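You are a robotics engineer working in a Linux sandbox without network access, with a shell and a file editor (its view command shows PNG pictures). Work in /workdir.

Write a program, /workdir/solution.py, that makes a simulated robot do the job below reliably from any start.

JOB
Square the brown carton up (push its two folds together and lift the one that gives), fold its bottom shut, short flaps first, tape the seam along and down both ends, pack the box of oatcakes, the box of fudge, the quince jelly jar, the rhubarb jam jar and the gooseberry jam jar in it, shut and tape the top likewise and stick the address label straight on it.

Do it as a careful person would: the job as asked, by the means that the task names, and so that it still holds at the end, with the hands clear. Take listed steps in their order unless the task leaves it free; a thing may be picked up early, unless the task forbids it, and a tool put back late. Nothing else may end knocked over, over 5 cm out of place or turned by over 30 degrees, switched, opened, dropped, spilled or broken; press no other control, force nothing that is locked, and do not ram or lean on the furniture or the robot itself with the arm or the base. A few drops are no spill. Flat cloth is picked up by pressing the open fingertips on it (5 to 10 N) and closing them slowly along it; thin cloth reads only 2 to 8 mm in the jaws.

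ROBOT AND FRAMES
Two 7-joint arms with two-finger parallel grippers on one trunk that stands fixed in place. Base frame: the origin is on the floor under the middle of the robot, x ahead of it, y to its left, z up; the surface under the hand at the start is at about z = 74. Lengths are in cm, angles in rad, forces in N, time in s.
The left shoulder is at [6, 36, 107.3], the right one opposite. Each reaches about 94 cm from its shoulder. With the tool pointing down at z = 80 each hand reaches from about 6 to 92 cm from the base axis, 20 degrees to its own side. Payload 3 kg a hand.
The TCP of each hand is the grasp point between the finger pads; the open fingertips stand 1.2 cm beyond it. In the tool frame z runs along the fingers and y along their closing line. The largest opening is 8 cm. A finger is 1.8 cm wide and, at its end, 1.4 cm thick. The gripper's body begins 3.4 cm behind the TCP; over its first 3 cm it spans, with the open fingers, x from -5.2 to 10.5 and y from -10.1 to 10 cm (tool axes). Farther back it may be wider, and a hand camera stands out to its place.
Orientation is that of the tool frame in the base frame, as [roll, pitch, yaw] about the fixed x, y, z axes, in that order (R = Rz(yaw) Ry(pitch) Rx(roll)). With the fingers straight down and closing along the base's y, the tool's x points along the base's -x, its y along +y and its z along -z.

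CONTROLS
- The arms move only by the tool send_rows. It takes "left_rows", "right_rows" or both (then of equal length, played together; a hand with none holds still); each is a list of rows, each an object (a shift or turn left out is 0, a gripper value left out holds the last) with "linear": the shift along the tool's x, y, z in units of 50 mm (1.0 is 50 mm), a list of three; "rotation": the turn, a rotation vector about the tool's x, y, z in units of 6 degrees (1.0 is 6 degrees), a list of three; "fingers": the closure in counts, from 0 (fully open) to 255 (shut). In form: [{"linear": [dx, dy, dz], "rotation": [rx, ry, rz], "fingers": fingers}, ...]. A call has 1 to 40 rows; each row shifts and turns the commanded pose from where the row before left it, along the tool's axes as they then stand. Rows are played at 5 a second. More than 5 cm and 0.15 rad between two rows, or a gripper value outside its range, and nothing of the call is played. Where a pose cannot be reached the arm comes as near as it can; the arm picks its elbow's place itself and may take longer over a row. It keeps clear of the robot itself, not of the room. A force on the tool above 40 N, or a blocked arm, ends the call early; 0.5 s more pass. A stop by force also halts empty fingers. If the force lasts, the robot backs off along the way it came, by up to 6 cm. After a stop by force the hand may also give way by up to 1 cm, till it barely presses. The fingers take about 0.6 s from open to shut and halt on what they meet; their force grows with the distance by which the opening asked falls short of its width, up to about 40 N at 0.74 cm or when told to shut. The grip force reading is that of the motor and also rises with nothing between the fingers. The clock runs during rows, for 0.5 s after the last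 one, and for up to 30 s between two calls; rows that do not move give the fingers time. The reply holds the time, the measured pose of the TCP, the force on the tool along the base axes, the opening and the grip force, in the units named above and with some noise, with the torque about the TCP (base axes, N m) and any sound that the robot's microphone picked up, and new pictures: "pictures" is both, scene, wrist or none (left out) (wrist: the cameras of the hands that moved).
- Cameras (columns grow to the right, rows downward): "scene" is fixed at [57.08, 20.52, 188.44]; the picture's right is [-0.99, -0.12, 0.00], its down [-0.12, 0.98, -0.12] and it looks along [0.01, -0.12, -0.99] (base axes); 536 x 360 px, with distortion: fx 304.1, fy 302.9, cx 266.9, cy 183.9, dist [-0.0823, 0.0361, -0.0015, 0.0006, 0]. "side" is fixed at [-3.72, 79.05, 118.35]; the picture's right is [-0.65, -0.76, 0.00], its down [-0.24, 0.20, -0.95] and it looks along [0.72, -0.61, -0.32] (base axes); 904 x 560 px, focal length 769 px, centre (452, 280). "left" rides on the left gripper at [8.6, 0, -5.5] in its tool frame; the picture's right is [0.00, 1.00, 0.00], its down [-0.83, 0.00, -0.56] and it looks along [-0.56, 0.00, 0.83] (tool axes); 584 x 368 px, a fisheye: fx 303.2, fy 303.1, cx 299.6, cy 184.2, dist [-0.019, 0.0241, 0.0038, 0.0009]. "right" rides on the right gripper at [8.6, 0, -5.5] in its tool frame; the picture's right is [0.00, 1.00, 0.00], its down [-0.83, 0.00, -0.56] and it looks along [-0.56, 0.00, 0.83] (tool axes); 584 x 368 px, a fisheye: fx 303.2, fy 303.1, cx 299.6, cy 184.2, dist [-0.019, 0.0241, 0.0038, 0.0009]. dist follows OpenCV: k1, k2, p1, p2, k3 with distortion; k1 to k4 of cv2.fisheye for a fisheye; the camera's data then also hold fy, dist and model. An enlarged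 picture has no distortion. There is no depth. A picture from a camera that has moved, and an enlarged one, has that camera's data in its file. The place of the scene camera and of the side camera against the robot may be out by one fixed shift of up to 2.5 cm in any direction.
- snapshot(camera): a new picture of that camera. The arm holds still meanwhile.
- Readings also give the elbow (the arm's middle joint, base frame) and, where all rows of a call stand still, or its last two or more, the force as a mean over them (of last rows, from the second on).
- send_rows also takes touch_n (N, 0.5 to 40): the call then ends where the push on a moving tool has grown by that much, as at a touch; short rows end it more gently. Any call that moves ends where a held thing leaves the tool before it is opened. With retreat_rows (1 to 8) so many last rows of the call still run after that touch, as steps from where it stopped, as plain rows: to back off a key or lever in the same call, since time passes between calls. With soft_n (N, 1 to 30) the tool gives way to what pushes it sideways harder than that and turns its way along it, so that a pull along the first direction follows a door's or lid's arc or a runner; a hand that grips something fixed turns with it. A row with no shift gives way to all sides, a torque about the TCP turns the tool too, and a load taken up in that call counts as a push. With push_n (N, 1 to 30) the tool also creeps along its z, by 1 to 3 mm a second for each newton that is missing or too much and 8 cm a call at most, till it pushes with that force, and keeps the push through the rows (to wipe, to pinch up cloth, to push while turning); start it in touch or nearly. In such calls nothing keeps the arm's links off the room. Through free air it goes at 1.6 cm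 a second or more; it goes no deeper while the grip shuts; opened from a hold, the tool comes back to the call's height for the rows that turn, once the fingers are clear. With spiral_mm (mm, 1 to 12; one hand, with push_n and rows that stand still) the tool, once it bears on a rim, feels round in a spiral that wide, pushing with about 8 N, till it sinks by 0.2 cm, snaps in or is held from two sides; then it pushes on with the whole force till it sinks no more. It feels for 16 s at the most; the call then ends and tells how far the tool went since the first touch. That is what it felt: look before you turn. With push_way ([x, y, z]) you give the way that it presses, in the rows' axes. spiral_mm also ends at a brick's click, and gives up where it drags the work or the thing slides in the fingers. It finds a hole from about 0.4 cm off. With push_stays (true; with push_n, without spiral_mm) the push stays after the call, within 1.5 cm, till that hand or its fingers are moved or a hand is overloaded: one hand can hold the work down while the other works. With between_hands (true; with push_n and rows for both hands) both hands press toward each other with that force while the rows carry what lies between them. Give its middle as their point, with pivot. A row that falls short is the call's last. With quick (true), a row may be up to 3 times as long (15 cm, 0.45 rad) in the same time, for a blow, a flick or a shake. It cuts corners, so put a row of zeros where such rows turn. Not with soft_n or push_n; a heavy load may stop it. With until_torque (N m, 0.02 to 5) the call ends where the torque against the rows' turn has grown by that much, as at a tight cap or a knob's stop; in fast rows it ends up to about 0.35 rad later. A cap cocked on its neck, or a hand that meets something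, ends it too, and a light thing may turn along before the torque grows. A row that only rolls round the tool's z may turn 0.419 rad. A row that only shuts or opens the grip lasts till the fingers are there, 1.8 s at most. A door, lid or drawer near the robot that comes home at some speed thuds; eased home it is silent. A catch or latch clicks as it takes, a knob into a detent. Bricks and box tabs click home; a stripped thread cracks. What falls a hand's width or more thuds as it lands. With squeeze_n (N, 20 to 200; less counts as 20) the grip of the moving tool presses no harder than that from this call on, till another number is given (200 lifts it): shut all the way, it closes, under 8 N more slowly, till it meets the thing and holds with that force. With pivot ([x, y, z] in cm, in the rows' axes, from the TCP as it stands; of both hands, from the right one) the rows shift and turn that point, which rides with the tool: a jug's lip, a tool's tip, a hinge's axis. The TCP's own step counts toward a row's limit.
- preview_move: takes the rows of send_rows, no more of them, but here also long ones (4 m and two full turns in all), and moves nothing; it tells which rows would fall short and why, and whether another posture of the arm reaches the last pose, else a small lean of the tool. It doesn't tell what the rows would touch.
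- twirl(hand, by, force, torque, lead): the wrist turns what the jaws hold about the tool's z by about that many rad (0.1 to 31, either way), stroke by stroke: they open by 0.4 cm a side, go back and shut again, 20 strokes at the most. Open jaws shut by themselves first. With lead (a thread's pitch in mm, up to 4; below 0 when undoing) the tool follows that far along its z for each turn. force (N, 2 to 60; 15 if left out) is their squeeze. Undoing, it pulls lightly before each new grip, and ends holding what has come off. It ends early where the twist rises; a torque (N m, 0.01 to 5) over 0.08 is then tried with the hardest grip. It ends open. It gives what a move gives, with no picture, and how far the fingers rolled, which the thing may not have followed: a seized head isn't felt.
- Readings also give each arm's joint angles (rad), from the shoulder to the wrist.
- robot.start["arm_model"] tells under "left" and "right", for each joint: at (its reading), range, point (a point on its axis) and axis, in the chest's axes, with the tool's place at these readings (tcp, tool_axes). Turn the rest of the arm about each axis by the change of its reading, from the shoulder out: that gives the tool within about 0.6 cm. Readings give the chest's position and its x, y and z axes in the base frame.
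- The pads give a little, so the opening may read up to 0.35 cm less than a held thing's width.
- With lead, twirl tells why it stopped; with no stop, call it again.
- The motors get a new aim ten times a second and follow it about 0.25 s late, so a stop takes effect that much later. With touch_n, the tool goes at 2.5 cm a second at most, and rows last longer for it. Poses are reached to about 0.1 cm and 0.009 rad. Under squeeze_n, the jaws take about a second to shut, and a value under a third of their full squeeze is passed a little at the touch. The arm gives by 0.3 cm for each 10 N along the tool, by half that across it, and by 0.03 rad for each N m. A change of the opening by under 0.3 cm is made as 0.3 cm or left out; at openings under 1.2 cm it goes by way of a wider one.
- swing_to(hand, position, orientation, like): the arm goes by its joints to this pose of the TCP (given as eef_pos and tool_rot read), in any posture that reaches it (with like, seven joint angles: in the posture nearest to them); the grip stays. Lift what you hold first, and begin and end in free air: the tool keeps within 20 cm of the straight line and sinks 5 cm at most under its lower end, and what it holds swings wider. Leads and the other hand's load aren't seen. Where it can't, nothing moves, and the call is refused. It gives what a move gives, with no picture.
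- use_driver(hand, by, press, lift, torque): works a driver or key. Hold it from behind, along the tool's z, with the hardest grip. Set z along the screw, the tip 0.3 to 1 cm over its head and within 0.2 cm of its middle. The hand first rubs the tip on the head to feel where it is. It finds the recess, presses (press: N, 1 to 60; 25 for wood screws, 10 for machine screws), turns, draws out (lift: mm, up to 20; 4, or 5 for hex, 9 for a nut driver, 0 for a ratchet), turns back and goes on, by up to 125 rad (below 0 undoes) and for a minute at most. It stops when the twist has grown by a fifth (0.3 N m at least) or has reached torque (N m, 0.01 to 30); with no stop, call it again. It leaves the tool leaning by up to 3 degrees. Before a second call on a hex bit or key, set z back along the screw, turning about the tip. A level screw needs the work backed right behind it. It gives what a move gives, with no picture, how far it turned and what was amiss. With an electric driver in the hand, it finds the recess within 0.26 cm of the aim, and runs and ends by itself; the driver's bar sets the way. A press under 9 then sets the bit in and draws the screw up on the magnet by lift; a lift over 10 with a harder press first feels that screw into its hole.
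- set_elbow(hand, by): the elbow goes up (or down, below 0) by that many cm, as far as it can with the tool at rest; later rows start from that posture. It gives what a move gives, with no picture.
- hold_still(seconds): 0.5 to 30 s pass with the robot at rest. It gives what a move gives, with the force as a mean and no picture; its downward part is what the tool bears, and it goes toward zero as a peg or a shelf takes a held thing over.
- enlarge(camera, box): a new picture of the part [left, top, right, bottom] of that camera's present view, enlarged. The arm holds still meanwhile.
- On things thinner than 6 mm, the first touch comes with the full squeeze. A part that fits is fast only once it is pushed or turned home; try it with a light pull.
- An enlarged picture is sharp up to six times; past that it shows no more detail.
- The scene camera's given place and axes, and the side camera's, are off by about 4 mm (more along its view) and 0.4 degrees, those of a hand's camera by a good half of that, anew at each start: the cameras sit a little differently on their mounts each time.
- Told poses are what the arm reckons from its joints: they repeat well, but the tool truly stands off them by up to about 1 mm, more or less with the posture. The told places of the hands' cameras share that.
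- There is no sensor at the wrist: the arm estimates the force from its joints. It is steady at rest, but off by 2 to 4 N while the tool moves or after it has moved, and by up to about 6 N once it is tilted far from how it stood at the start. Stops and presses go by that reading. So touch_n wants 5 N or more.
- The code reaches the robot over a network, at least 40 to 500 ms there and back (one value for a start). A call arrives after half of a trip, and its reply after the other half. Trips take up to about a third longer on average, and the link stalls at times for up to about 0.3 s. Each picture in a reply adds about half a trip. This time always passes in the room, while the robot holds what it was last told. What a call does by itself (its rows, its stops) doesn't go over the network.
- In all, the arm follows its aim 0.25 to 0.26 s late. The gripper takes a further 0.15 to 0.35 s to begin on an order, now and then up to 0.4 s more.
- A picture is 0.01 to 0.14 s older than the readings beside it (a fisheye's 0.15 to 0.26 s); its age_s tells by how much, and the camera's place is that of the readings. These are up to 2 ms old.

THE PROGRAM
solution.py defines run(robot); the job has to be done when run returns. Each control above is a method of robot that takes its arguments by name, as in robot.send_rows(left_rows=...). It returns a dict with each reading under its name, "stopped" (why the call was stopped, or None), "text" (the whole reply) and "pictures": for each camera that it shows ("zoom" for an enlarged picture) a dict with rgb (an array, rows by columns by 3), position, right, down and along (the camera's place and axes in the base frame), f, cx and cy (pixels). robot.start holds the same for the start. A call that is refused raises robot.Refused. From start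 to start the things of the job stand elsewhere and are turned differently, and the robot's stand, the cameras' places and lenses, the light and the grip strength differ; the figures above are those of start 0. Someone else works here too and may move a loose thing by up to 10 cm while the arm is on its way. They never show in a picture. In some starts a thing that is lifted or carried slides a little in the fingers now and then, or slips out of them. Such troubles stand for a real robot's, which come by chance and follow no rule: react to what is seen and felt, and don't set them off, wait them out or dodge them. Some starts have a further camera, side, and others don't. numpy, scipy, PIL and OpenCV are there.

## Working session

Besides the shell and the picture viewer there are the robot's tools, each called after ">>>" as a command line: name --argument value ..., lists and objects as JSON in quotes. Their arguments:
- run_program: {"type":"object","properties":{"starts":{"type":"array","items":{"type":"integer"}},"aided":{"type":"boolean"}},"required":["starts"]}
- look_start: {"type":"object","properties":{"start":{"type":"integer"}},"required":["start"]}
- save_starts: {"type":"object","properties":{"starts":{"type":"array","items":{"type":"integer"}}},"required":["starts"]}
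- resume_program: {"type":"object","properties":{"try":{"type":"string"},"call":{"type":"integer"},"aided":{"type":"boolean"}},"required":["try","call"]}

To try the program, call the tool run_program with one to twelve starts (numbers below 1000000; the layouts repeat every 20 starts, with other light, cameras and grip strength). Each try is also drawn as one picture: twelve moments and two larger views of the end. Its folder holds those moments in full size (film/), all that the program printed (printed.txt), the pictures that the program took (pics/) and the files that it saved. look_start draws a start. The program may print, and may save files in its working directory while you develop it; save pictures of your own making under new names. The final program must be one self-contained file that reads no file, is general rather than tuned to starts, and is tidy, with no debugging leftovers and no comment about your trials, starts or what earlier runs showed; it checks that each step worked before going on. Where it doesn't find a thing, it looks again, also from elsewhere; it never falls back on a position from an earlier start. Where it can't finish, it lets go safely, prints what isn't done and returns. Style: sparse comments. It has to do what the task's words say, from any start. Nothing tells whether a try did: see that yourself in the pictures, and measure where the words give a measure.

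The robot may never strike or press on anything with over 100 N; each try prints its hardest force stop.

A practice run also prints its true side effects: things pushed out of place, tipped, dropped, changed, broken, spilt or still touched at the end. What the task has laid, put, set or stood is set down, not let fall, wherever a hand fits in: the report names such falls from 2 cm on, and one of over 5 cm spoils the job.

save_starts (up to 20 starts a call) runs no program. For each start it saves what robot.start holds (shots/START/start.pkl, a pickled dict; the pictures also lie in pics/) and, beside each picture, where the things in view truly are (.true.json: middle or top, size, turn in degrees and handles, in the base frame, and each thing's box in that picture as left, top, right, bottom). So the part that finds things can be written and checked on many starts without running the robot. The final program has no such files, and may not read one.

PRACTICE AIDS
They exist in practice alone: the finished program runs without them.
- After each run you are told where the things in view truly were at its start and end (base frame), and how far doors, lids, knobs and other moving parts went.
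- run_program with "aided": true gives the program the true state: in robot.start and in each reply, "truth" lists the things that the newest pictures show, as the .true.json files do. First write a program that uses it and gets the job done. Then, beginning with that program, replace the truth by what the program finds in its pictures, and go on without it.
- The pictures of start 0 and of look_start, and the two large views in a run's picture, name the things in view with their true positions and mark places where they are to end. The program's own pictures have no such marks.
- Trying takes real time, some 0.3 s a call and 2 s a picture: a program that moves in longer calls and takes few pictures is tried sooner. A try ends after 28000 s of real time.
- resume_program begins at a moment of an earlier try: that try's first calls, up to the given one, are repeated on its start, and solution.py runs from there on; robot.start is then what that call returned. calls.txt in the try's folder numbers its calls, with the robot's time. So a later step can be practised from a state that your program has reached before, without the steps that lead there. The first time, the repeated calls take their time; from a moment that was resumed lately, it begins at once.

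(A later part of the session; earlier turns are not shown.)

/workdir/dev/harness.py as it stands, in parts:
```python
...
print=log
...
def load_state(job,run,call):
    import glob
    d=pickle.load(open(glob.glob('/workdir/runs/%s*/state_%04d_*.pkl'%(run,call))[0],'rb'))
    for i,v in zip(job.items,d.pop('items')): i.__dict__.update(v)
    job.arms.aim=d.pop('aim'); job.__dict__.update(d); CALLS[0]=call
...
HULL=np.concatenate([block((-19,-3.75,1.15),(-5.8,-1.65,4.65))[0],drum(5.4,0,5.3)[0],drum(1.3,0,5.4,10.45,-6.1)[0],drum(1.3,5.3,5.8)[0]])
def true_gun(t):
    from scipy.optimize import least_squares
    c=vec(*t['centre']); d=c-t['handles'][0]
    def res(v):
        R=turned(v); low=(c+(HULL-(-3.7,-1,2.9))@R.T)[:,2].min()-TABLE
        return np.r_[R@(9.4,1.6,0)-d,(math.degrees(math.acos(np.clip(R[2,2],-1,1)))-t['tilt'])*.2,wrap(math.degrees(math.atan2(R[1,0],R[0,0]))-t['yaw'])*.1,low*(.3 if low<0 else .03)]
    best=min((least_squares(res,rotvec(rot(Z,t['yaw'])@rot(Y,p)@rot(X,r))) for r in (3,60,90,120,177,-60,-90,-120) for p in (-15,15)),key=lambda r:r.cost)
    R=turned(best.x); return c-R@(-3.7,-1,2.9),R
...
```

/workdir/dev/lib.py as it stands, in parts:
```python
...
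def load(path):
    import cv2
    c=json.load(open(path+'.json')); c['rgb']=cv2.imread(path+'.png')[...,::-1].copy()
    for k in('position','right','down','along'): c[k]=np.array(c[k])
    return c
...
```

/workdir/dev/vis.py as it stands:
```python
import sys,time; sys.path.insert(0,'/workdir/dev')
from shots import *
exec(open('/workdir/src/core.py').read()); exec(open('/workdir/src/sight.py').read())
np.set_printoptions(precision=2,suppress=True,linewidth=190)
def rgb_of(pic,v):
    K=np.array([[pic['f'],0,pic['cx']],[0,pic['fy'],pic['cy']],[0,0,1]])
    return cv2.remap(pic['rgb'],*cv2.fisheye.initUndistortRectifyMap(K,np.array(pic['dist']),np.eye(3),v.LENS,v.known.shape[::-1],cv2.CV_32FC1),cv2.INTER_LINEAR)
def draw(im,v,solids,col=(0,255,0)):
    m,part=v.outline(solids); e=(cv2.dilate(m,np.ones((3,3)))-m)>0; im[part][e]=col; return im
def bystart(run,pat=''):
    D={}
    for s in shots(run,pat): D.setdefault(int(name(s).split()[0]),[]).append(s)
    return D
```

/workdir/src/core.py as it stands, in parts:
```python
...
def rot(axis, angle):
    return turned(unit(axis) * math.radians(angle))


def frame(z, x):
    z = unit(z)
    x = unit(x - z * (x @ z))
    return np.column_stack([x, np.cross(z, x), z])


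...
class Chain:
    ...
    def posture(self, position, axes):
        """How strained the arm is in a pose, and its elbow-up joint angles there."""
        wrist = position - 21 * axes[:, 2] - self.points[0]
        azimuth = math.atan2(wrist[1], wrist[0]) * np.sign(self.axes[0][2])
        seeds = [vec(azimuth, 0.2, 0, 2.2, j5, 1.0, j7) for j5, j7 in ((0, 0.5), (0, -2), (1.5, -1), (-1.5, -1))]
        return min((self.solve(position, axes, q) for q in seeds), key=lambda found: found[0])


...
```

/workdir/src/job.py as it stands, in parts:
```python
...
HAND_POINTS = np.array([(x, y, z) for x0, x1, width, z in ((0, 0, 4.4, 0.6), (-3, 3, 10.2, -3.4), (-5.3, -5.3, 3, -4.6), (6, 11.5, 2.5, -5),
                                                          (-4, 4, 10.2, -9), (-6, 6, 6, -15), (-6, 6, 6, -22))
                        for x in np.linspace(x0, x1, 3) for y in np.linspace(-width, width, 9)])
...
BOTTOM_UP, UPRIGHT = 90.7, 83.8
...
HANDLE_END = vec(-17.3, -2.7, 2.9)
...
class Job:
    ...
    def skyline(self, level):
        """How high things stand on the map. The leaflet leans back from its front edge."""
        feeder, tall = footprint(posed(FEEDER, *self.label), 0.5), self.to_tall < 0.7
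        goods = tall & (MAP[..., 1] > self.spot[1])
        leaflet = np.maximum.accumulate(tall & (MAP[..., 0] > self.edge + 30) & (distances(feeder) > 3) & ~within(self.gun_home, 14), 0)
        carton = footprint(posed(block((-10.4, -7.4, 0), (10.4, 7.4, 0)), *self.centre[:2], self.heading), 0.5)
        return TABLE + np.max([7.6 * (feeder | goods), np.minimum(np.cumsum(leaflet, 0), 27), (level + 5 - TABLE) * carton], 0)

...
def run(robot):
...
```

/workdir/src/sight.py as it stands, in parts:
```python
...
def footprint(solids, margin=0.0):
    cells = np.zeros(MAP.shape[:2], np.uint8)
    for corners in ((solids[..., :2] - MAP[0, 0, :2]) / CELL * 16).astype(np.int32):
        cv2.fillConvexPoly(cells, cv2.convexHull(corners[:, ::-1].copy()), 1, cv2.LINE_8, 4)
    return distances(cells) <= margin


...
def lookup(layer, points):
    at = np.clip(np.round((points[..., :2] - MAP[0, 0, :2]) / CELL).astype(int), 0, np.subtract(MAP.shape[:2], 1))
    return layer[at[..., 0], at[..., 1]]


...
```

```bash
cd /workdir && sed -n 470,944p src/job.py
```

```text
        """The hand's pose for a pose of the gun; the hold is the hand's pose on the gun."""
        point, hand = hold or self.hold
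        return placed(roller, axes @ hand, hand.T @ (GUN_ROLLER - point))

    def gun_arc(self, pose, first, last):
        """The hand's way from the lying gun to the hanging one. A weak grip lets it sag, so its nose starts on the table."""
        flat = rot(Z, pose[2])
        turn, twist = rotvec(self.gun_axes(10) @ flat.T), rotvec(last[1] @ first[1].T)
        poses = []
        for share in np.linspace(0, 1, 17):
            axes, part = turned(turn * share) @ flat, min(share * 3, 1)
            height = np.interp(share, [0.5, 1], [0.2, 4]) - ((GUN_NOSE - GUN_ROLLER) @ axes[2]).min()
            roller = posed(GUN_ROLLER * (1, 1, 0) + vec(-6.5, 6, 0) * share, *pose, TABLE + height)
            poses.append(self.holding(roller, axes, (first[0] + (last[0] - first[0]) * part, turned(twist * part) @ first[1])))
        return poses

    def see_hold(self):
        """Compare the handle in the fingers with how it sat when it was gripped. False if it has slid too far to work with."""
        end, pivot = handle_in_grip(self.look("right", fingers=True)[0], *self.arms.pose("right"))
        hand = leaning(-X, pivot - self.gripped[1])
        slide = leaning(-X) @ self.gripped[0] - hand @ end
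        self.hold = GUN_GRIP + slide * (np.linalg.norm(slide) > 0.7), hand
        return -16 < pivot - self.gripped[1] < 5 and np.linalg.norm(slide) < 1.3

    def take_gun(self):
        arms = self.arms
        for _ in range(4):
            arms.swing("right", self.gun_grip(self.gun + (3, 0, 0), 28))
            found = find_gun(self.look("right"), within(self.gun, 20))
            if not found:
                continue
            self.gun = found.values
            if self.gun_home is None:
                self.gun_home = self.gun
            arms.go("right", self.gun_grip(self.gun, 5, 4.8))
            if not arms.go("right", self.gun_grip(self.gun, 0, 4.8), step=1.0, touch_n=10) and 1.8 < arms.grip("right", SHUT) < 2.6:
                self.gripped = handle_in_grip(self.look("right", fingers=True)[0], *arms.pose("right"))
                self.hold = GUN_GRIP, leaning(-X, -6)
                self.put_back["right"], self.gun_away = self.return_gun, True
                arms.go("right", *self.gun_arc(self.gun, (GUN_GRIP, leaning(-X)), self.hold))
                return
            arms.grip("right", 4.8)
            arms.go("right", arms.shifted("right", Z * 26, OPEN))
        raise Trouble("the tape gun could not be taken")

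    def return_gun(self):
        arms = self.arms
        self.see_hold()
        arc = self.gun_arc(self.gun_home, (self.hold[0], leaning(-X)), self.hold)[::-1]
        above = vec(*arc[0][0][:2], max(arms.aim["right"][0][2], arc[0][0][2]))
        arms.go("right", (above, *arc[0][1:]), *arc[:-1])
        arms.go("right", arc[-1], step=0.3, touch_n=6)
        self.release("right", 4.8)
        arms.go("right", arms.shifted("right", Z * 26, OPEN))
        self.gun, self.gun_away = self.gun_home, False

    def skyline(self, level):
        """How high things stand on the map. The leaflet leans back from its front edge."""
        feeder, tall = footprint(posed(FEEDER, *self.label), 0.5), self.to_tall < 0.7
        goods = tall & (MAP[..., 1] > self.spot[1])
        leaflet = np.maximum.accumulate(tall & (MAP[..., 0] > self.edge + 30) & (distances(feeder) > 3) & ~within(self.gun_home, 14), 0)
        carton = footprint(posed(block((-10.4, -7.4, 0), (10.4, 7.4, 0)), *self.centre[:2], self.heading), 0.5)
        return TABLE + np.max([7.6 * (feeder | goods), np.minimum(np.cumsum(leaflet, 0), 27), (level + 5 - TABLE) * carton], 0)

    def end_grip(self, origin, gun, skyline):
        """The most upright grip on the end of the handle that is clear of everything and within reach."""
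        closing = gun[:, 1] if abs(gun[2, 2]) > 0.7 else gun[:, 2]
        point = origin + gun @ HANDLE_END
        point[2] = max(point[2], TABLE + 1.8)
        grips = []
        for sign, pitch, twist, roll in product((1, -1), range(-45, 46, 15), (0, -22, 22), (0, -20, 20)):
            upright = frame(sign * closing, -Z)[:, [1, 2, 0]]
            axes = upright @ rot(Y, pitch) @ rot(Z, twist) @ rot(X, roll)
            points = point + HAND_POINTS @ axes.T
            if (points[:, 2] - lookup(skyline, points)).min() > 0.2:
                grips.append((abs(pitch) / 60 + abs(twist) / 30 + abs(roll) / 30, axes, upright))
        chain = self.arms.chains["right"]
        grips = [(cost + chain.posture(point, axes)[0], axes, upright) for cost, axes, upright in sorted(grips, key=lambda g: g[0])[:24]]
        cost, axes, upright = min(grips, key=lambda g: g[0], default=(math.inf, None, None))
        if cost > 4:
            raise Trouble("the tape gun lies where the hand cannot get at it")
        return point, axes, upright

    def rehang_gun(self, origin, gun, skyline):
        """Lifted by its end, the gun swings nose down between the pads and can be laid down any way round."""
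        arms = self.arms
        point, axes, upright = self.end_grip(origin, gun, skyline)
        flat, nose = abs(gun[2, 2]) > 0.7, unit(gun[:, 0] * (1, 1, 0))
        back = point - axes[:, 2] * 9
        arms.swing("right", (vec(*back[:2], 106), axes))
        arms.go("right", (back + Z * 4, axes, 6.5), (back, axes, 6.5))
        arms.go("right", (point, axes, 6.5), step=1.0, touch_n=8)
        if not 1.7 < arms.grip("right", SHUT, squeeze_n=20) < 4.2:
            arms.go("right", arms.shifted("right", 0, 6.5), (back, axes, 6.5), squeeze_n=200)
            raise Trouble("the tape gun's handle was missed")
        self.put_back["right"] = lambda: self.lower_and_release("right")
        down = frame(-Z, np.cross(upright[:, 1], -Z))
        slant = rot(np.cross(nose, Z), 26) @ down
        top = vec(*(point + nose * 22)[:2], TABLE + 32)
        twist = rotvec(slant @ axes.T)
        arms.go("right", *[(point + (top - point) * (1 - cos(a), 1 - cos(a), sin(a)), turned(twist * a / 90) @ axes, None)
                           for a in range(6, 91, 6)], (top, down, None), step=2)

        ahead, left = way(self.gun_home[2]), way(self.gun_home[2] + 90)
        rest = posed(HANDLE_END, *self.gun_home, TABLE)
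        facing = np.sign(down[:, 1] @ gun[:, 1 if flat else 2])
        start = math.degrees(math.atan2(down[1, 0], down[0, 0]))
        start, end = 235 + wrap(start - 235), self.gun_home[2] + (180 if facing > 0 else 360)
        over = vec(*(rest + ahead * 18)[:2], top[2])
        corner = vec(top[0], over[1], top[2])
        path = np.r_[np.linspace(top, corner, 10), np.linspace(corner, over, 10)]
        path[:, 2] += min((lookup(cv2.dilate(skyline, np.ones((21, 21))), path) - TABLE).max(), 6.5)
        arms.go("right", *[(p, leaning(way(h)), None) for p, h in zip(path, np.linspace(start, end, len(path)))], step=2.5)

        def lay(angle, pitch):
            reach = 29 * (1 - sin(angle)) - np.interp(angle, [35, 75], [8, 0])
            height = (29 + np.interp(angle, [10, 60], [0.8, 0])) * cos(angle) + 3 * sin(angle) + np.interp(angle, [60, 90], [0, 1.4])
            return vec(*(rest + ahead * reach)[:2], TABLE + height), rot(left, -pitch) @ leaning(way(end)), None
        last = 90 if flat else 72
        arms.go("right", (lay(8, 0)[0] + Z * 2, *lay(8, 28)[1:]), *[lay(a, np.interp(a, [25, 70], [28, 0])) for a in np.linspace(8, last, 14)], step=1.5)
        if not flat:
            arms.go("right", (vec(*(rest + left * 2.5 - ahead * 3)[:2], TABLE + 8.5), rot(ahead, 58) @ leaning(way(end)), None))
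        self.release("right", OPEN)
        arms.go("right", arms.shifted("right", -arms.aim["right"][1][:, 2] * 5), arms.shifted("right", Z * 24), squeeze_n=200)

    def fetch_gun(self, level):
        """Bring the gun back to its place from wherever it has fallen."""
        for _ in range(4):
            origin, gun = self.locate_gun(level)
            pose = vec(*origin[:2], math.degrees(math.atan2(gun[1, 0], gun[0, 0])))
            if gun[2, 2] > 0.99 and np.abs((pose - self.gun_home) * (1, 1, 0.25)).max() < 4:
                self.gun, self.gun_away = pose, False
                return
            self.rehang_gun(origin, gun, self.skyline(level))
        raise Trouble("the tape gun does not lie in its place")

    def tape(self, level):
        """Up the far end, along the seam and down the near end, where the blade cuts."""
        arms = self.arms
        gripped = arms.width("right")

        def gun(x, z, lean, y=0):
            return self.holding(self.at(x, y, level + 0.35 + z), self.gun_axes(lean))

        def near_end(z, give):
            # Pressing here prises the fingers apart, which lowers the roller.
            return gun(give - 11.5, z + 8.5 * max(arms.width("right") - gripped, 0), 72)

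        def steady(height):
            return self.pin(self.at(5.5, 0.5, level + 0.35 + height), 90, 10, OPEN)

        def press(pose, give, most):
            """The tape rips off the roll where the roller presses enough; until it does, press further."""
            heard, first = arms.heard["rip"], give
            while give <= most:
                arms.go("right", pose(give), step=0.6)
                if arms.heard["rip"] > heard:
                    return give + 0.15 * (give > first)
                give += 0.25
            return max(first, most - 0.5)

        def withdraw():
            roller = arms.aim["right"][0] + arms.aim["right"][1] @ self.hold[1].T @ (GUN_ROLLER - self.hold[0])
            x = (roller - self.centre) @ self.along
            for shift in (self.along * 1.5 * np.sign(x) * (abs(x) > 10), Z * (level + 4 - roller[2])):
                with suppress(Trouble):
                    arms.go("right", arms.shifted("right", shift), step=2)
            arms.go("right", gun(max(x, -4), 4, 20, -8), gun(8, 4, 10, -16))
            self.put_back["right"] = self.return_gun
            self.return_gun()

        arms.go("right", gun(10, 3, 10, -16))
        arms.swing("right", gun(11, 3, 10, -12))
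        if not self.see_hold():
            raise Trouble("the tape gun slid in the fingers")
        self.put_back["right"], self.taping = withdraw, level
        arms.go("right", gun(12.8, 3, 10, -2), gun(12.8, 1, 10), gun(12.8, -4.4, 10))
        wall = 11.4 - press(lambda give: gun(11.5 - give, -4.4, 10), -0.6, 2.2)
        arms.go("right", gun(wall - 0.2, -1, 10), gun(wall - 0.2, 0, 10), gun(wall - 0.4, 0.7, 10), step=0.5)
        depth = 0
        for x, lean in ((7.2, 10), (4.9, 10), (2.6, 10), (0.3, 12), (-2, 15), (-4.3, 20), (-6.6, 27), (-9.2, 35)):
            depth = press(lambda give: gun(x, 0.8 - give - 0.006 * (lean - 10), lean), depth, 0.5)
            if x == 2.6:
                arms.go("left", arms.shifted("left", Z * 4), self.pin(self.at(-5, 12, level + 8), 90, 15, OPEN),
                        self.pin(self.at(0, 20, level + 10), 90, 45, OPEN))
        arms.go("right", gun(-10.5, 0.6 - depth, 45), gun(-12.4, 0.6, 58), gun(-12.6, -1.1, 72), step=0.7)
        arms.go("left", steady(7), steady(1))
        arms.go("left", steady(-0.7), step=0.4)
        depth = press(lambda give: near_end(-1.1, give), -0.25, 1.3)
        arms.go("right", near_end(-2.7, depth + 0.05), step=0.6)
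        depth = press(lambda give: near_end(-4.2, give), depth + 0.1, depth + 0.7)
        cuts = arms.heard["snap"]
        for lean in (56, 46, 41, 36, 32, 28):
            arms.go("right", gun(depth - 11.5 + 0.02 * (56 - lean), -4.2, lean), step=0.6)
            if arms.heard["snap"] > cuts:
                break
        arms.go("right", gun(-13.5, -4.2, lean), step=2)
        arms.go("left", steady(5), (steady(14)[0] + self.left * 22, *steady(0)[1:]))
        arms.go("right", gun(-13.5, 4, 30), step=2)
        withdraw()

    def taped(self, level):
        """Whether the flaps are down and tape shows all along the seam and down both ends."""
        self.ready(*SIDE)
        if min(self.see_flaps(level, (90, 90), (55, 45))[1::2]) < 68:
            return False

        def past_end(hand, height):
            x, y, heading, tilt = (-13, 3, 160, 10) if hand == "left" else (9, -3, -20, 0)
            return self.at(x, y, level + height), leaning(way(self.heading + heading), tilt), OPEN
        views = self.look(*SIDE)
        self.both(past_end, [16, 6])
        left, right = self.look(*SIDE, fingers=True)
        self.both(past_end, [18])
        spots = [([left], -10.35, z) for z in (-1.3, -2.8, -4.2)] + [([right], 10.35, z) for z in (-1.3, -2.8, -4.2)]
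        spots += [(views + [left, right], x, 0) for x in np.linspace(-9.1, 9.1, 12)]
        return min(max(view.stripe(self.at(x, 0, level + 0.35 + z), self.left) for view in among) for among, x, z in spots) > 0.04

    def seal(self, level):
        if self.gun_away:
            self.fetch_gun(level)
        if self.taping == level and self.taped(level):
            return
        self.shut(level)
        self.take_gun()
        self.tape(level)
        if not self.taped(level):
            raise Trouble("the tape does not cover the seam and both ends")

    # Turning over.

    def lay_down(self):
        """Squeeze the carton between the hands' bodies and turn its opening towards the robot."""
        def squeeze(hand, pitch, gap, height):
            point = self.at(0, 0, height) + rot(self.left, pitch + 45) @ (Z * 1.5 - self.along * 3)
            axes = rot(self.left, pitch) @ leaning(self.out(hand), 25)
            return placed(point + self.out(hand) * (7.35 + gap), axes, BLOCK, SHUT)
        self.both(squeeze, [(-20, 5, 104), (-45, 3, 96), (-45, 2, 85.9)])
        self.both(squeeze, [(-45, -0.9, 85.9)], step=0.5)
        self.both(squeeze, [(-45, -0.9, 91.5)], step=1.5)
        self.both(squeeze, [(p, -0.9, 91.5) for p in np.linspace(-45, 45, 13)[1:]])
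        self.both(squeeze, [(45, -0.9, 85.5)], step=1.5)
        self.both(squeeze, [(45, -0.9, 84.25), (45, 0.5, 84.25)], step=0.5)
        self.both(squeeze, [(45, 3, 84.25), (45, 4, 96), (10, 6, 108)])

    def stand_upright(self):
        arms, centre = self.arms, self.spot

        def hold(middle, pitch, back=0, opening=None):
            turn = rot(self.left, pitch)
            return middle + turn @ (-self.along * (10.2 + back) - self.left * 7.17), turn @ frame(self.along, Z), opening
        middle = self.at(0, 0, 84.35)
        self.aside("left", 30)
        arms.swing("right", hold(middle + Z * 20, 20, 5))
        arms.go("right", hold(middle + Z * 10, 0, 5, 4.2), hold(middle, 0, 5, 4.2))
        arms.go("right", hold(middle, 0, 0, 4.2), step=1.5)
        self.pinch_flap()
        arms.go("right", hold(middle + Z * 5, 0), step=1.5)
        arms.go("right", *[hold(middle + Z * 5, p) for p in np.linspace(0, 90, 13)[1:]], hold(centre + Z * 81, 90), step=2)
        arms.go("right", hold(centre + Z * 78.9, 90), step=0.5)
        self.release("right", 4.2)
        arms.go("right", arms.shifted("right", Z * 8))
        self.centre, self.corner = centre, 180 - self.corner

    def turn_over(self):
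        on_end = lambda: carton_shape(90, CLOSED, STRAIGHT) @ rot(Y, 90).T + Z * 84.35, [[]], []
        for _ in range(5):
            self.ready(*SIDE)
            # Bottom up and upright it has the same outline; which of the two it is follows from what was done.
            stands, values = self.see(on_end, self.standing(UPRIGHT, (0, 0)) if self.laid else self.standing(BOTTOM_UP, (90, 90)))
            if not stands:
                self.laid = True
                self.stand_upright()
            elif not self.laid:
                self.lay_down()
            else:
                self.corner = values[0]
                if not self.carry_to_spot(UPRIGHT):
                    return
        raise Trouble("the carton does not stay upright")

    # Packing.

    def splay(self):
        """Bend both long flaps out at once, so that their forces cancel."""
        def push(hand, angle, clear=0, rise=0):
            up, face = self.flap_axes(self.out(hand), angle)
            point = self.at(0, 7 * SIDE[hand], UPRIGHT + rise) + up * 5.2 - face * (clear + FINGER * abs(cos(angle + 15)))
            return placed(point, leaning(self.out(hand), 15), TIP, SHUT)
        self.both(push, [(0, 1.2, 6), (0, 1.2, 0)])
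        self.both(push, range(0, -136, -15), step=1.0)
        self.both(push, [(-110, 0, 0), (-85, 0, 0), (-60, 0, 0), (-50, 0, 6)], step=2)

    def pick(self, item, final, pitch, offset):
        """Take an item by its top, turned as little as may be from its final heading."""
        arms = self.arms

        def inside():
            return (np.abs((vec(*item.pose[:2], 0) - self.centre) @ rot(Z, self.heading)) < (10, 7, 1)).all()

        def hand(height, opening=None, crosswise=False):
            middle = final if inside() else min(max(final, 80), 170) if item.length else min(max(final, 40), 200)
            towards = middle + wrap(item.pose[2] - middle, 180) if item.length else middle
            towards += math.copysign(90, 130 - towards) * crosswise
            tip = max(74.4 + item.height + height, (79.5 + 0.035 * abs(pitch)) * inside())
            return placed(vec(*item.pose[:2], tip) + way(towards) * offset, leaning(way(towards), pitch), TIP, opening)
        for shift, reach in (((0, 0), 15), ((0, -14), 30), ((-6, 8), 30), ((8, 0), 30)):
            # Glare may hide an end of a box, so it is seen from the side first.
            above = hand(21, crosswise=bool(item.length))
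            arms.swing("left", (above[0] + (*shift, 0), above[1]))
            arms.grip("left", OPEN, squeeze_n=200)
            views = self.look("left", fingers=True)
            found = item.find(views, within(item.pose, reach))
            if not found:
                continue
            item.pose = found.values[:3]
            arms.go("left", hand(18), hand(5))
            found = item.find(views * bool(item.length) + self.look("left", fingers=True), within(item.pose, 3))
            if found:
                item.pose = found.values[:3]
                arms.go("left", hand(1.5, 6.2), step=2)
                low = hand(-min(item.height - 4.35, 1.45))
                if not arms.go("left", low, step=1.0, touch_n=8) and 3.6 < arms.grip("left", SHUT, squeeze_n=20) < 4.9:
                    self.put_back["left"] = lambda: self.set_down(low)
                    return
                arms.grip("left", 6.2)
            arms.go("left", hand(20))
        raise Trouble(f"the {item.name} could not be taken")

    def set_down(self, pose):
        arms = self.arms
        arms.go("left", arms.shifted("left", Z * (99 - arms.aim["left"][0][2])), *[(pose[0] + Z * z, *pose[1:]) for z in (19, 1)], step=3)
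        arms.go("left", (pose[0] - Z * 0.5, *pose[1:]), step=0.5, touch_n=6)
        self.release("left", 6.2)

    def put_in(self, item, x, y, heading, pitch=0.0, offset=0.0):
        """The camera ends up towards `heading` of the carton's frame."""
        arms = self.arms

        def hand(y, z, opening=None):
            towards = way(self.heading + heading)
            inward = np.interp(z, [85, 87], [0, max(abs(x) + (item.length or 0) / 2 - 8.6, 0)])
            return placed(self.at(x, y, z) + towards * (offset + inward), leaning(towards, pitch), TIP, opening)
        self.pick(item, self.heading + heading, pitch, offset)
        arms.go("left", arms.shifted("left", Z * 19), step=3)
        self.see_flaps(UPRIGHT, (0, -72), hands=["right"])
        arms.go("left", hand(y, 97.5), step=3)
        item.pose = vec(*self.at(x, y, 0)[:2], self.heading)
        floor = 79.5 + 0.035 * abs(pitch)
        for x, y in ((x, y), (x + 0.7, y + 0.3), (x - 0.7, y + 0.3)):
            arms.go("left", hand(y, 87), step=2.5)
            if not arms.go("left", hand(y, 85), hand(y, floor), step=1.0, touch_n=12) or arms.aim["left"][0][2] < floor + 2:
                break
            arms.go("left", hand(y, 87), step=1.5)
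        else:
            raise Trouble(f"something is in the way of the {item.name}")
        self.release("left", 4.6)
        arms.go("left", hand(y, 82), step=1.5)
        if item.length:
            arms.go("left", hand(2.8, 82))
            arms.grip("left", 1.3, squeeze_n=200)
            arms.go("left", hand(2.9, 79.5), step=1.0)
            arms.go("left", *[hand(min(2.9, 4.25 - w / 2), 79.5, w) for w in np.linspace(1.7, 5.7, 11)], step=0.5)
            arms.go("left", hand(1.6, 79.5, 4), hand(1.6, 82), step=1.5)
        arms.go("left", hand(y, 101, OPEN), squeeze_n=200)
        if not item.find(self.look("left", fingers=True), within(item.pose, 5)):
            arms.go("left", (self.at(x, y, 103), leaning(self.left), OPEN))
            if not item.find(self.look("left", fingers=True), within(item.pose, 5)):
                raise Trouble(f"the {item.name} does not stand in the carton")
        item.packed = True

    def pack(self):
        for _ in range(3):
            self.ready(*SIDE)
            if max(self.see_flaps(UPRIGHT, (0, 0), (0, -72))[1::2]) < -50:
                break
            self.splay()
        else:
            raise Trouble("the long flaps do not stay open")
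        self.aside("right", 27)
        slots = [(-4.7, -2.0, 0, 0, 1.3), (5.2, -2.0, 180, 0, 1.8), (5.6, 1.8, 180, 17), (0, 1.8, 180, -15), (-5.6, 1.8, 0, 17)]
        for item, slot in zip(self.items, slots):
            if not item.packed:
                self.put_in(item, *slot)

    # The label. It bends at two lines, a third of its length apart.

    @staticmethod
    def pinch(point, along, pitch, opening=None):
        """Fingers slanting down along `along`, one above the other, their tips at `point`."""
        left = np.cross(Z, along)
        return placed(point, rot(left, pitch - 90) @ leaning(-left), TIP, opening)

    def take_label(self):
        arms = self.arms
        arms.swing("right", (vec(*self.label[:2], 104), leaning(way(self.label[2] - 90))))
        found = find_label(self.look("right"), within(self.label, 15))
        if not found:
            raise Trouble("the label was not found")
        self.label = found.values
        place, along = vec(*self.label[:2], LABEL_HEIGHT), way(self.label[2])

        def hand(x, z, opening=None, pitch=57):
            return self.pinch(place + along * x + Z * z, along, pitch, opening)
        arms.swing("right", hand(0, 22, pitch=85))
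        arms.go("right", hand(-6, 5, 3.6), hand(-6, -0.3, 3.6))
        arms.go("right", hand(-3.4, -0.3, 3.6), step=0.7)
        arms.go("right", *[hand(-3.4 + 0.2 * t, -0.3 + 2.5 * t, 3.6 * (1 - t)) for t in np.linspace(0, 1, 9)[1:]])
        arms.grip("right", SHUT)
        arms.go("right", hand(-3, 6), hand(0, 14, pitch=70), step=1.2)
        arms.go("right", hand(2, 22, pitch=85))
        if find_label(self.look("right"), within(self.label, 6)):
            arms.grip("right", 3.6)
            raise Trouble("the label was missed")

    def lay_label(self):
        arms = self.arms
        top = UPRIGHT + 0.35

        def hand(angle, pitch, back=0, opening=None):
            bend = self.at(5.7 - 7.65 * cos(angle), -3, top + 7.65 * sin(angle))
            return self.pinch(bend + (Z * sin(pitch) - self.along * cos(pitch)) * (2.3 + back), self.along, pitch, opening)
        high = hand(68, 57)
        arms.swing("right", (high[0] + Z * 12, hand(68, 70)[1]))
        arms.go("right", (high[0] + Z * 2, *high[1:]))
        arms.go("right", *[hand(a, np.interp(a, [5, 68], [48, 57])) for a in np.linspace(68, 5, 10)], step=0.6)
        self.label_laid = True
        arms.go("right", hand(-4, 48), step=0.3, touch_n=7)
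        arms.go("right", *[arms.shifted("right", 0, 1.2)] * 3)
        arms.go("right", arms.shifted("right", -self.along * 2.5 + Z * 0.3), step=0.4)
        arms.go("right", arms.shifted("right", Z * 8 - self.along * 3))

    def press_label(self):
        arms = self.arms
        top, axes = UPRIGHT + 0.35, leaning(-self.left)
        arms.swing("right", (self.at(0, -3, 106), axes))
        arms.go("right", placed(self.at(0, -3, top + 3), axes, TIP, SHUT))
        for opening in (SHUT, 3.6, 7.6):
            for y in (-3, -5.4, -0.6):
                arms.go("right", *[placed(self.at(0, y, top + z), axes, TIP, opening) for z in (2, 2, 0.8, 0.3, 0.1, -0.1, -0.3, -0.3, 2)], step=2.5)
        arms.go("right", arms.shifted("right", Z * 15))

    def label_carton(self):
        self.ready(*SIDE)
        self.aside("left")
        if not self.label_held:
            self.take_label()
            self.label_held = True
        if not self.label_laid:
            self.see_flaps(UPRIGHT, (90, 90), hands=["left"])
            self.lay_label()
        self.press_label()
        self.ready(*SIDE)
        found = find_label(self.look(*SIDE), within(self.centre, 8), UPRIGHT + 0.35)
        if not found or abs(wrap(found.values[2] - self.heading, 180)) > 6:
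            raise Trouble("the label does not lie straight on the carton")

    def steps(self):
        return [("finding the things", self.survey), ("checking the cameras", self.calibrate),
                ("squaring the carton up", self.square_up), ("standing it bottom up", self.stand_bottom_up),
                ("shutting and taping the bottom", lambda: self.seal(BOTTOM_UP)), ("turning it over", self.turn_over),
                ("packing", self.pack), ("shutting and taping the top", lambda: self.seal(UPRIGHT)),
                ("sticking the label on", self.label_carton)]


def run(robot):
    job = Job(robot)
    steps = job.steps()
    for done, (_, step) in enumerate(steps):
        try:
            job.persist(step)
        except (Trouble, robot.Refused) as trouble:
            job.let_go()
            print(f"Stopped because {trouble}. Not done: {', '.join(name for name, _ in steps[done:])}.")
            return
```

```bash
cd /workdir && ls runs/070_start30 runs/070_start30/film | head -50; cat dev/stand.py; cat dev/smoke.py | head -60; cat dev/brief.sh
```

```text
runs/070_start30:
calls.txt
film
film.png
log.txt
pics
printed.txt
shot_000_0155_drops_left.pkl
shot_001_0156_drops_right.pkl
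shot_002_0159_take_gun_right.pkl
shot_003_0163_take_gun_right.pkl
shot_004_0173_truth_locate_left.pkl
shot_005_0174_truth_locate_right.pkl
shot_006_0176_truth_locate_right.pkl
shot_007_0178_truth_locate_right.pkl
shot_008_0181_truth_locate_left.pkl
shot_009_0182_truth_locate_right.pkl
shot_010_0184_truth_locate_right.pkl
shot_011_0186_truth_locate_right.pkl
shot_012_0189_truth_locate_left.pkl
shot_013_0190_truth_locate_right.pkl
shot_014_0192_truth_locate_right.pkl
shot_015_0194_truth_locate_right.pkl
solution.py
state_0170_drop.pkl
trail.pkl

runs/070_start30/film:
00_0s.png
01_22s.png
02_48s.png
03_74s.png
04_92s.png
05_113s.png
06_151s.png
07_179s.png
08_212s.png
09_254s.png
10_322s.png
11_361s.png
exec(open('/workdir/dev/vis.py').read())
def true_standing(s):
    A=s['all']; t=A['brown carton']; lw=None
    for n,f in (('left wall',0),('right wall',0),('back wall',1)):
        k='brown carton '+n
        if k in s['now']: lw=180-s['now'][k]['now'] if f else s['now'][k]['now']
    if lw is None: lw=A['brown carton left wall']['now']
    up=t['centre'][2]<82; h=wrap(t['yaw'],180); corner=180-lw if up else lw
    c=vec(*t['centre'][:2],0)-0.175*way(h+90)-7*way(h+corner)
    return vec(*c[:2],h,corner),(83.8 if up else 90.7)
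def view_of(s,fingers=False):
    p=dict(s['pic']); p['position']=vec(*p['position'])+s['pose'][s['cam']][1]@s['mount'][s['cam']]
    return View(p,s['cast'][s['cam']],fingers)
def groups(S):
    G=[]
    for s in S:
        n=int(s['tag'][:4])
        if G and G[-1][-1]['file'].split('/')[-2]==s['file'].split('/')[-2] and int(G[-1][-1]['tag'][:4])==n-1: G[-1].append(s)
        else: G.append([s])
    return G
# runs solution.py (dev build) on a fake robot: catches typos; pictures are replayed from run 055_start22
import os,sys,pickle,glob,numpy as np,cv2
from scipy.spatial.transform import Rotation as R
os.makedirs('/tmp/smoke_start22',exist_ok=True); os.chdir('/tmp/smoke_start22'); os.system('rm -f *')
G={'__name__':'sol'}; exec(compile(open('/workdir/solution.py').read(),'solution.py','exec'),G)
SH=[pickle.load(open(f,'rb')) for f in sorted(glob.glob('/workdir/runs/055_start22/shot_*.pkl'))]
class Fake:
    class Refused(Exception): pass
    def __init__(s):
        s.start=pickle.load(open('/workdir/shots/2/start.pkl','rb')); s.s={k:v for k,v in s.start.items() if k!='pictures'}; s.s.update(stopped=None,text=''); s.n=0
    def r(s,dt,text=''): s.s['time_s']+=dt; return dict(s.s,text=text)
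    def send_rows(s,**k):
        import traceback; st=[x.name for x in traceback.extract_stack()]
        for h in ('left','right'):
            p=np.array(s.s[h+'_eef_pos']); r=R.from_euler('xyz',s.s[h+'_tool_rot'])
            for row in k.get(h+'_rows',[]):
                assert np.linalg.norm(row['linear'])<=1.001 and np.linalg.norm(row['rotation'])*np.radians(6)<=0.1501
                p=p+r.apply(np.array(row['linear'])*5); r=r*R.from_rotvec(np.array(row['rotation'])*np.radians(6)); n=len(k[h+'_rows'])
                if 'fingers' in row:
                    w=8*(1-row['fingers']/255)
                    if w<0.1: w=2.2 if any('gun' in x for x in st) else 4.0 if 'pick' in st else 0.32 if any('stand_' in x for x in st) else 0
                    s.s[h+'_width']=w
            s.s[h+'_eef_pos']=list(p); s.s[h+'_tool_rot']=list(r.as_euler('xyz'))
        return s.r(n/5+.7,'heard: rip, snap' if 'tape' in st else '')
    def swing_to(s,hand,position,orientation,like): s.s[hand+'_eef_pos']=position; s.s[hand+'_tool_rot']=orientation; return s.r(2.5)
    def hold_still(s,seconds): return s.r(seconds)
    def snapshot(s,camera):
        if s.n<14 and SH[s.n]['cam']==camera: d=SH[s.n]; s.n+=1
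        else: d=[x for x in SH[2:4] if x['cam']==camera][0]
        p=dict(d['pic']); p['rgb']=cv2.imdecode(p['rgb'],1); return dict(s.r(.2),pictures={camera:p})
J=G['Job']; see=J.see; SEQ={}
def fake_see(self,*states,hands=None):
    import traceback; st=[x.name for x in traceback.extract_stack()]
    for x in states: x[0](*x[1][0])
    if getattr(self.arms.robot,'_r',self.arms.robot).n<14: return see(self,*states)
    f=[x for x in st if x in('square_up','stand_bottom_up','shut','check_shut','taped','turn_over','pack','put_in','label_carton')][-1]; n=SEQ[f]=SEQ.get(f,-1)+1
    k=min(n,1) if f=='stand_bottom_up' else int(n!=1) if f=='turn_over' else 0
    forms=states[k][1]; m=n%2 if f in('shut','pack') else 3 if f=='square_up' else 0
    return k,np.array(forms[min(m,len(forms)-1)],float)
J.see=fake_see
G['handle_in_grip']=lambda *a:(np.array([-1.,0,0]),0.)
G['View'].stripe=lambda *a:0.5
_fl=G['find_label']; _if=G['Item'].find
class F0:
    def __init__(s,v): s.values=np.array(v,float)
def fl(views,allowed,height=None):
    import traceback; st=[x.name for x in traceback.extract_stack()]
    if 'survey' in st: return _fl(views,allowed)
    SEQ['l']=SEQ.get('l',0)+1
    return None if SEQ['l']==2 else F0([50,-40,0])
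G['find_label']=fl
G['Item'].find=lambda s,v,a,**k: _if(s,v,a,**k) if s.pose is None else F0([*s.pose,2])
G['run'](Fake())
if os.path.exists('log.txt'): os.system("grep -E '===|FAILED|RETRY' log.txt | cut -c1-400 | tail -%s"%(sys.argv[1] if len(sys.argv)>1 else 2))
#!/bin/bash
# usage: brief.sh RUN [pattern]
for d in /workdir/runs/$1*; do echo "--- $(basename $d)"; grep -E "${2:-^PUT|^tape|^HOLD|^RETRY|=== END|spot|stopped in|REFUSED|FAILED|thud|left the tool|^not done}" $d/log.txt | grep -v "changed by as much" | cut -c1-${3:-210}; done
```

```bash
cd /workdir && cat dev/vis.py dev/shots.py; python3 - <<'E'
import pickle,cv2,glob,numpy as np
fs=sorted(glob.glob('runs/070_start30/shot_00[4-7]*'))
ims=[cv2.imdecode(pickle.load(open(f,'rb'))['pic']['rgb'],1)[:,:,::-1] for f in fs]
cv2.imwrite('/tmp/m.png',np.vstack([np.hstack(ims[:2]),np.hstack(ims[2:])]))
E
```

```text
import sys,time; sys.path.insert(0,'/workdir/dev')
from shots import *
exec(open('/workdir/src/core.py').read()); exec(open('/workdir/src/sight.py').read())
np.set_printoptions(precision=2,suppress=True,linewidth=190)
def rgb_of(pic,v):
    K=np.array([[pic['f'],0,pic['cx']],[0,pic['fy'],pic['cy']],[0,0,1]])
    return cv2.remap(pic['rgb'],*cv2.fisheye.initUndistortRectifyMap(K,np.array(pic['dist']),np.eye(3),v.LENS,v.known.shape[::-1],cv2.CV_32FC1),cv2.INTER_LINEAR)
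def draw(im,v,solids,col=(0,255,0)):
    m,part=v.outline(solids); e=(cv2.dilate(m,np.ones((3,3)))-m)>0; im[part][e]=col; return im
def bystart(run,pat=''):
    D={}
    for s in shots(run,pat): D.setdefault(int(name(s).split()[0]),[]).append(s)
    return D
import pickle,glob,cv2,numpy as np,os
def shot(f):
    d=pickle.load(open(f,'rb')); d['pic']['rgb']=cv2.imdecode(d['pic']['rgb'],1); d['file']=f; return d
def shots(run,pat): return [shot(f) for f in sorted(glob.glob('/workdir/runs/%s*/shot_*%s*.pkl'%(run,pat)))]
def sheet(ims,cols,H=None,names=None):
    if os.path.exists('/tmp/m.png'): os.remove('/tmp/m.png')
    out=[]
    for k,i in enumerate(ims):
        if i.ndim==2: i=cv2.cvtColor(np.clip(i,0,255).astype(np.uint8),cv2.COLOR_GRAY2RGB)
        i=cv2.cvtColor(np.ascontiguousarray(i),cv2.COLOR_RGB2BGR)
        if H: i=cv2.resize(i,(int(i.shape[1]*H/i.shape[0]),H),interpolation=cv2.INTER_AREA)
        if names: cv2.putText(i,str(names[k]),(4,14),0,0.5,(0,255,255),1)
        out.append(i)
    rows=[np.hstack(out[k:k+cols]) for k in range(0,len(out),cols)]; W=max(r.shape[1] for r in rows)
    cv2.imwrite('/tmp/m.png',np.vstack([np.pad(r,((0,0),(0,W-r.shape[1]),(0,0))) for r in rows]))
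def name(d): return d['file'].split('/')[-2][4:].replace('start','')+' '+d['tag']
```

View /tmp/m.png

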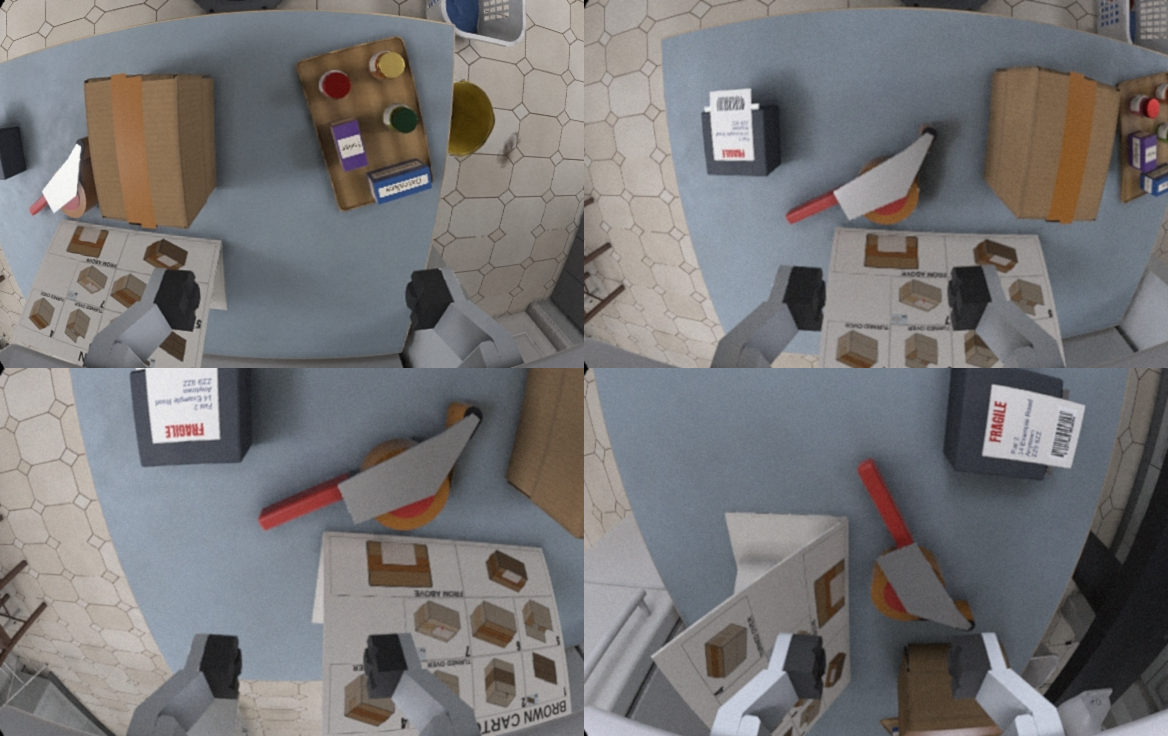

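```bash
cd /workdir && cat > dev/offline.py <<'E'
import os,sys,pickle,glob,numpy as np,cv2
os.makedirs('/tmp/off_start30',exist_ok=True); os.chdir('/tmp/off_start30')
exec(open('/workdir/src/core.py').read()); exec(open('/workdir/src/sight.py').read()); exec(open('/workdir/src/job.py').read()); exec(open('/workdir/dev/harness.py').read())
import builtins; print=builtins.print
class R0:
    def __init__(s,k): s.start=pickle.load(open('/workdir/shots/%d/start.pkl'%(k%20),'rb'))
def job_of(run,call):
    j=Job(R0(int(run.split('start')[1]))); load_state(j,run,call); return j
E
cat > /tmp/a.py <<'E'
exec(open('/workdir/dev/offline.py').read())
j=job_of('070_start30',170)
s=pickle.load(open('/workdir/runs/070_start30/shot_005_0174_truth_locate_right.pkl','rb'))
for k,v in s['all'].items():
    if 'carton ' not in k: print(k,{a:b for a,b in v.items() if a not in('name','box')})
o,R=true_gun(s['all']['red tape gun']); print(o,R,j.gun_home,j.label,j.edge,j.centre)
sk=j.skyline(BOTTOM_UP)
im=cv2.cvtColor(((sk-74)*9).astype(np.uint8),cv2.COLOR_GRAY2BGR)
im[footprint((o+HULL@R.T)[None])]=(0,0,255)
cv2.imwrite('/tmp/m.png',cv2.resize(im[::-1,::-1],None,fx=3,fy=3,interpolation=0))
closing=R[:,1]; point=o+R@HANDLE_END
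for sign,pitch,twist,roll in product((1,-1),(-30,0,30),(0,),(0,-20,20)):
    axes=frame(sign*closing,-Z)[:,[1,2,0]]@rot(Y,pitch)@rot(Z,twist)@rot(X,roll); P=point+HAND_POINTS@axes.T; c=P[:,2]-lookup(sk,P)
    print(sign,pitch,twist,roll,round(c.min(),1),P[c.argmin()],round(j.arms.chains['right'].posture(point,axes)[0],1))
E
python3 /tmp/a.py
```

```text
brown carton {'centre': [57.9, 8.9, 85.9], 'size': [20.0, 9.6, 0.4], 'yaw': 178.0, 'tilt': 90, 'foot_top_z': [81.1, 90.7]}
box of oatcakes {'centre': [65.4, 41.2, 77.4], 'size': [10.0, 4.0, 6.0], 'yaw': -73.0, 'tilt': 0, 'foot_top_z': [74.4, 80.4]}
box of fudge {'centre': [59.1, 31.9, 77.1], 'size': [4.0, 7.5, 5.5], 'yaw': -73.0, 'tilt': 0, 'foot_top_z': [74.4, 79.9]}
quince jelly jar {'centre': [46.0, 37.8, 77.5], 'size': [4.8, 4.8, 6.2], 'yaw': -73.0, 'tilt': 0, 'foot_top_z': [74.4, 80.6]}
rhubarb jam jar {'centre': [49.7, 29.5, 77.5], 'size': [4.8, 4.8, 6.2], 'yaw': -73.0, 'tilt': 0, 'foot_top_z': [74.4, 80.6]}
gooseberry jam jar {'centre': [54.6, 40.5, 77.5], 'size': [4.8, 4.8, 6.2], 'yaw': -73.0, 'tilt': 0, 'foot_top_z': [74.4, 80.6]}
address label {'centre': [55.2, -48.4, 81.5], 'size': [7.6, 11.4, 0.0], 'yaw': -92.0, 'tilt': 0, 'foot_top_z': [81.4, 81.6]}
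label feeder {'centre': [57.7, -48.5, 77.7], 'size': [12.0, 11.8, 7.5], 'yaw': -92.0, 'tilt': 0, 'foot_top_z': [74.0, 81.5]}
preserves tray {'centre': [56.4, 36.4, 74.5], 'size': [19.0, 28.0, 1.1], 'yaw': -73.0, 'tilt': 0, 'foot_top_z': [74.0, 75.1]}
red tape gun {'centre': [68.5, -27.3, 76.7], 'size': [30.7, 12.5, 5.8], 'yaw': 116.0, 'tilt': 176, 'foot_top_z': [72.7, 80.8], 'handles': [[71.0, -36.5, 76.1]]}
[ 67.8  -23.73  79.84] [[-0.42  0.91  0.01]
 [ 0.9   0.42  0.07]
 [ 0.06  0.04 -1.  ]] [ 61.22 -33.38   0.59] [ 55.16 -48.39  -2.09] 37.5 [57.34  1.7   0.  ]
1 -30 0 0 -6.3 [ 80.1  -32.12  77.7 ] 0.1
1 -30 0 -20 -7.9 [ 62.03 -42.6   73.67] 0.1
1 -30 0 20 -12.5 [ 81.49 -33.51  74.53] 0.1
1 0 0 0 -5.3 [ 80.58 -33.33  79.66] 0.0
1 0 0 -20 -6.5 [ 63.02 -44.85  75.13] 0.0
1 0 0 20 -10.0 [ 81.21 -33.04  75.99] 0.0
1 30 0 0 -3.2 [ 64.12 -46.21  78.39] 0.0
1 30 0 -20 -7.9 [ 64.11 -47.04  73.67] 0.0
1 30 0 20 -9.5 [ 81.26 -33.3   77.53] 0.0
-1 -30 0 0 -3.2 [ 64.12 -46.21  78.39] 0.0
-1 -30 0 -20 -9.5 [ 81.26 -33.3   77.53] 0.0
-1 -30 0 20 -7.9 [ 64.11 -47.04  73.67] 0.0
-1 0 0 0 -5.3 [ 80.58 -33.33  79.66] 0.0
-1 0 0 -20 -10.0 [ 81.21 -33.04  75.99] 0.0
-1 0 0 20 -6.5 [ 61.75 -42.13  75.13] 0.0
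-1 30 0 0 -6.3 [ 80.1  -32.12  77.7 ] 0.0
-1 30 0 -20 -12.5 [ 81.49 -33.51  74.53] 0.0
-1 30 0 20 -7.9 [ 62.03 -42.6   73.67] 0.0
```

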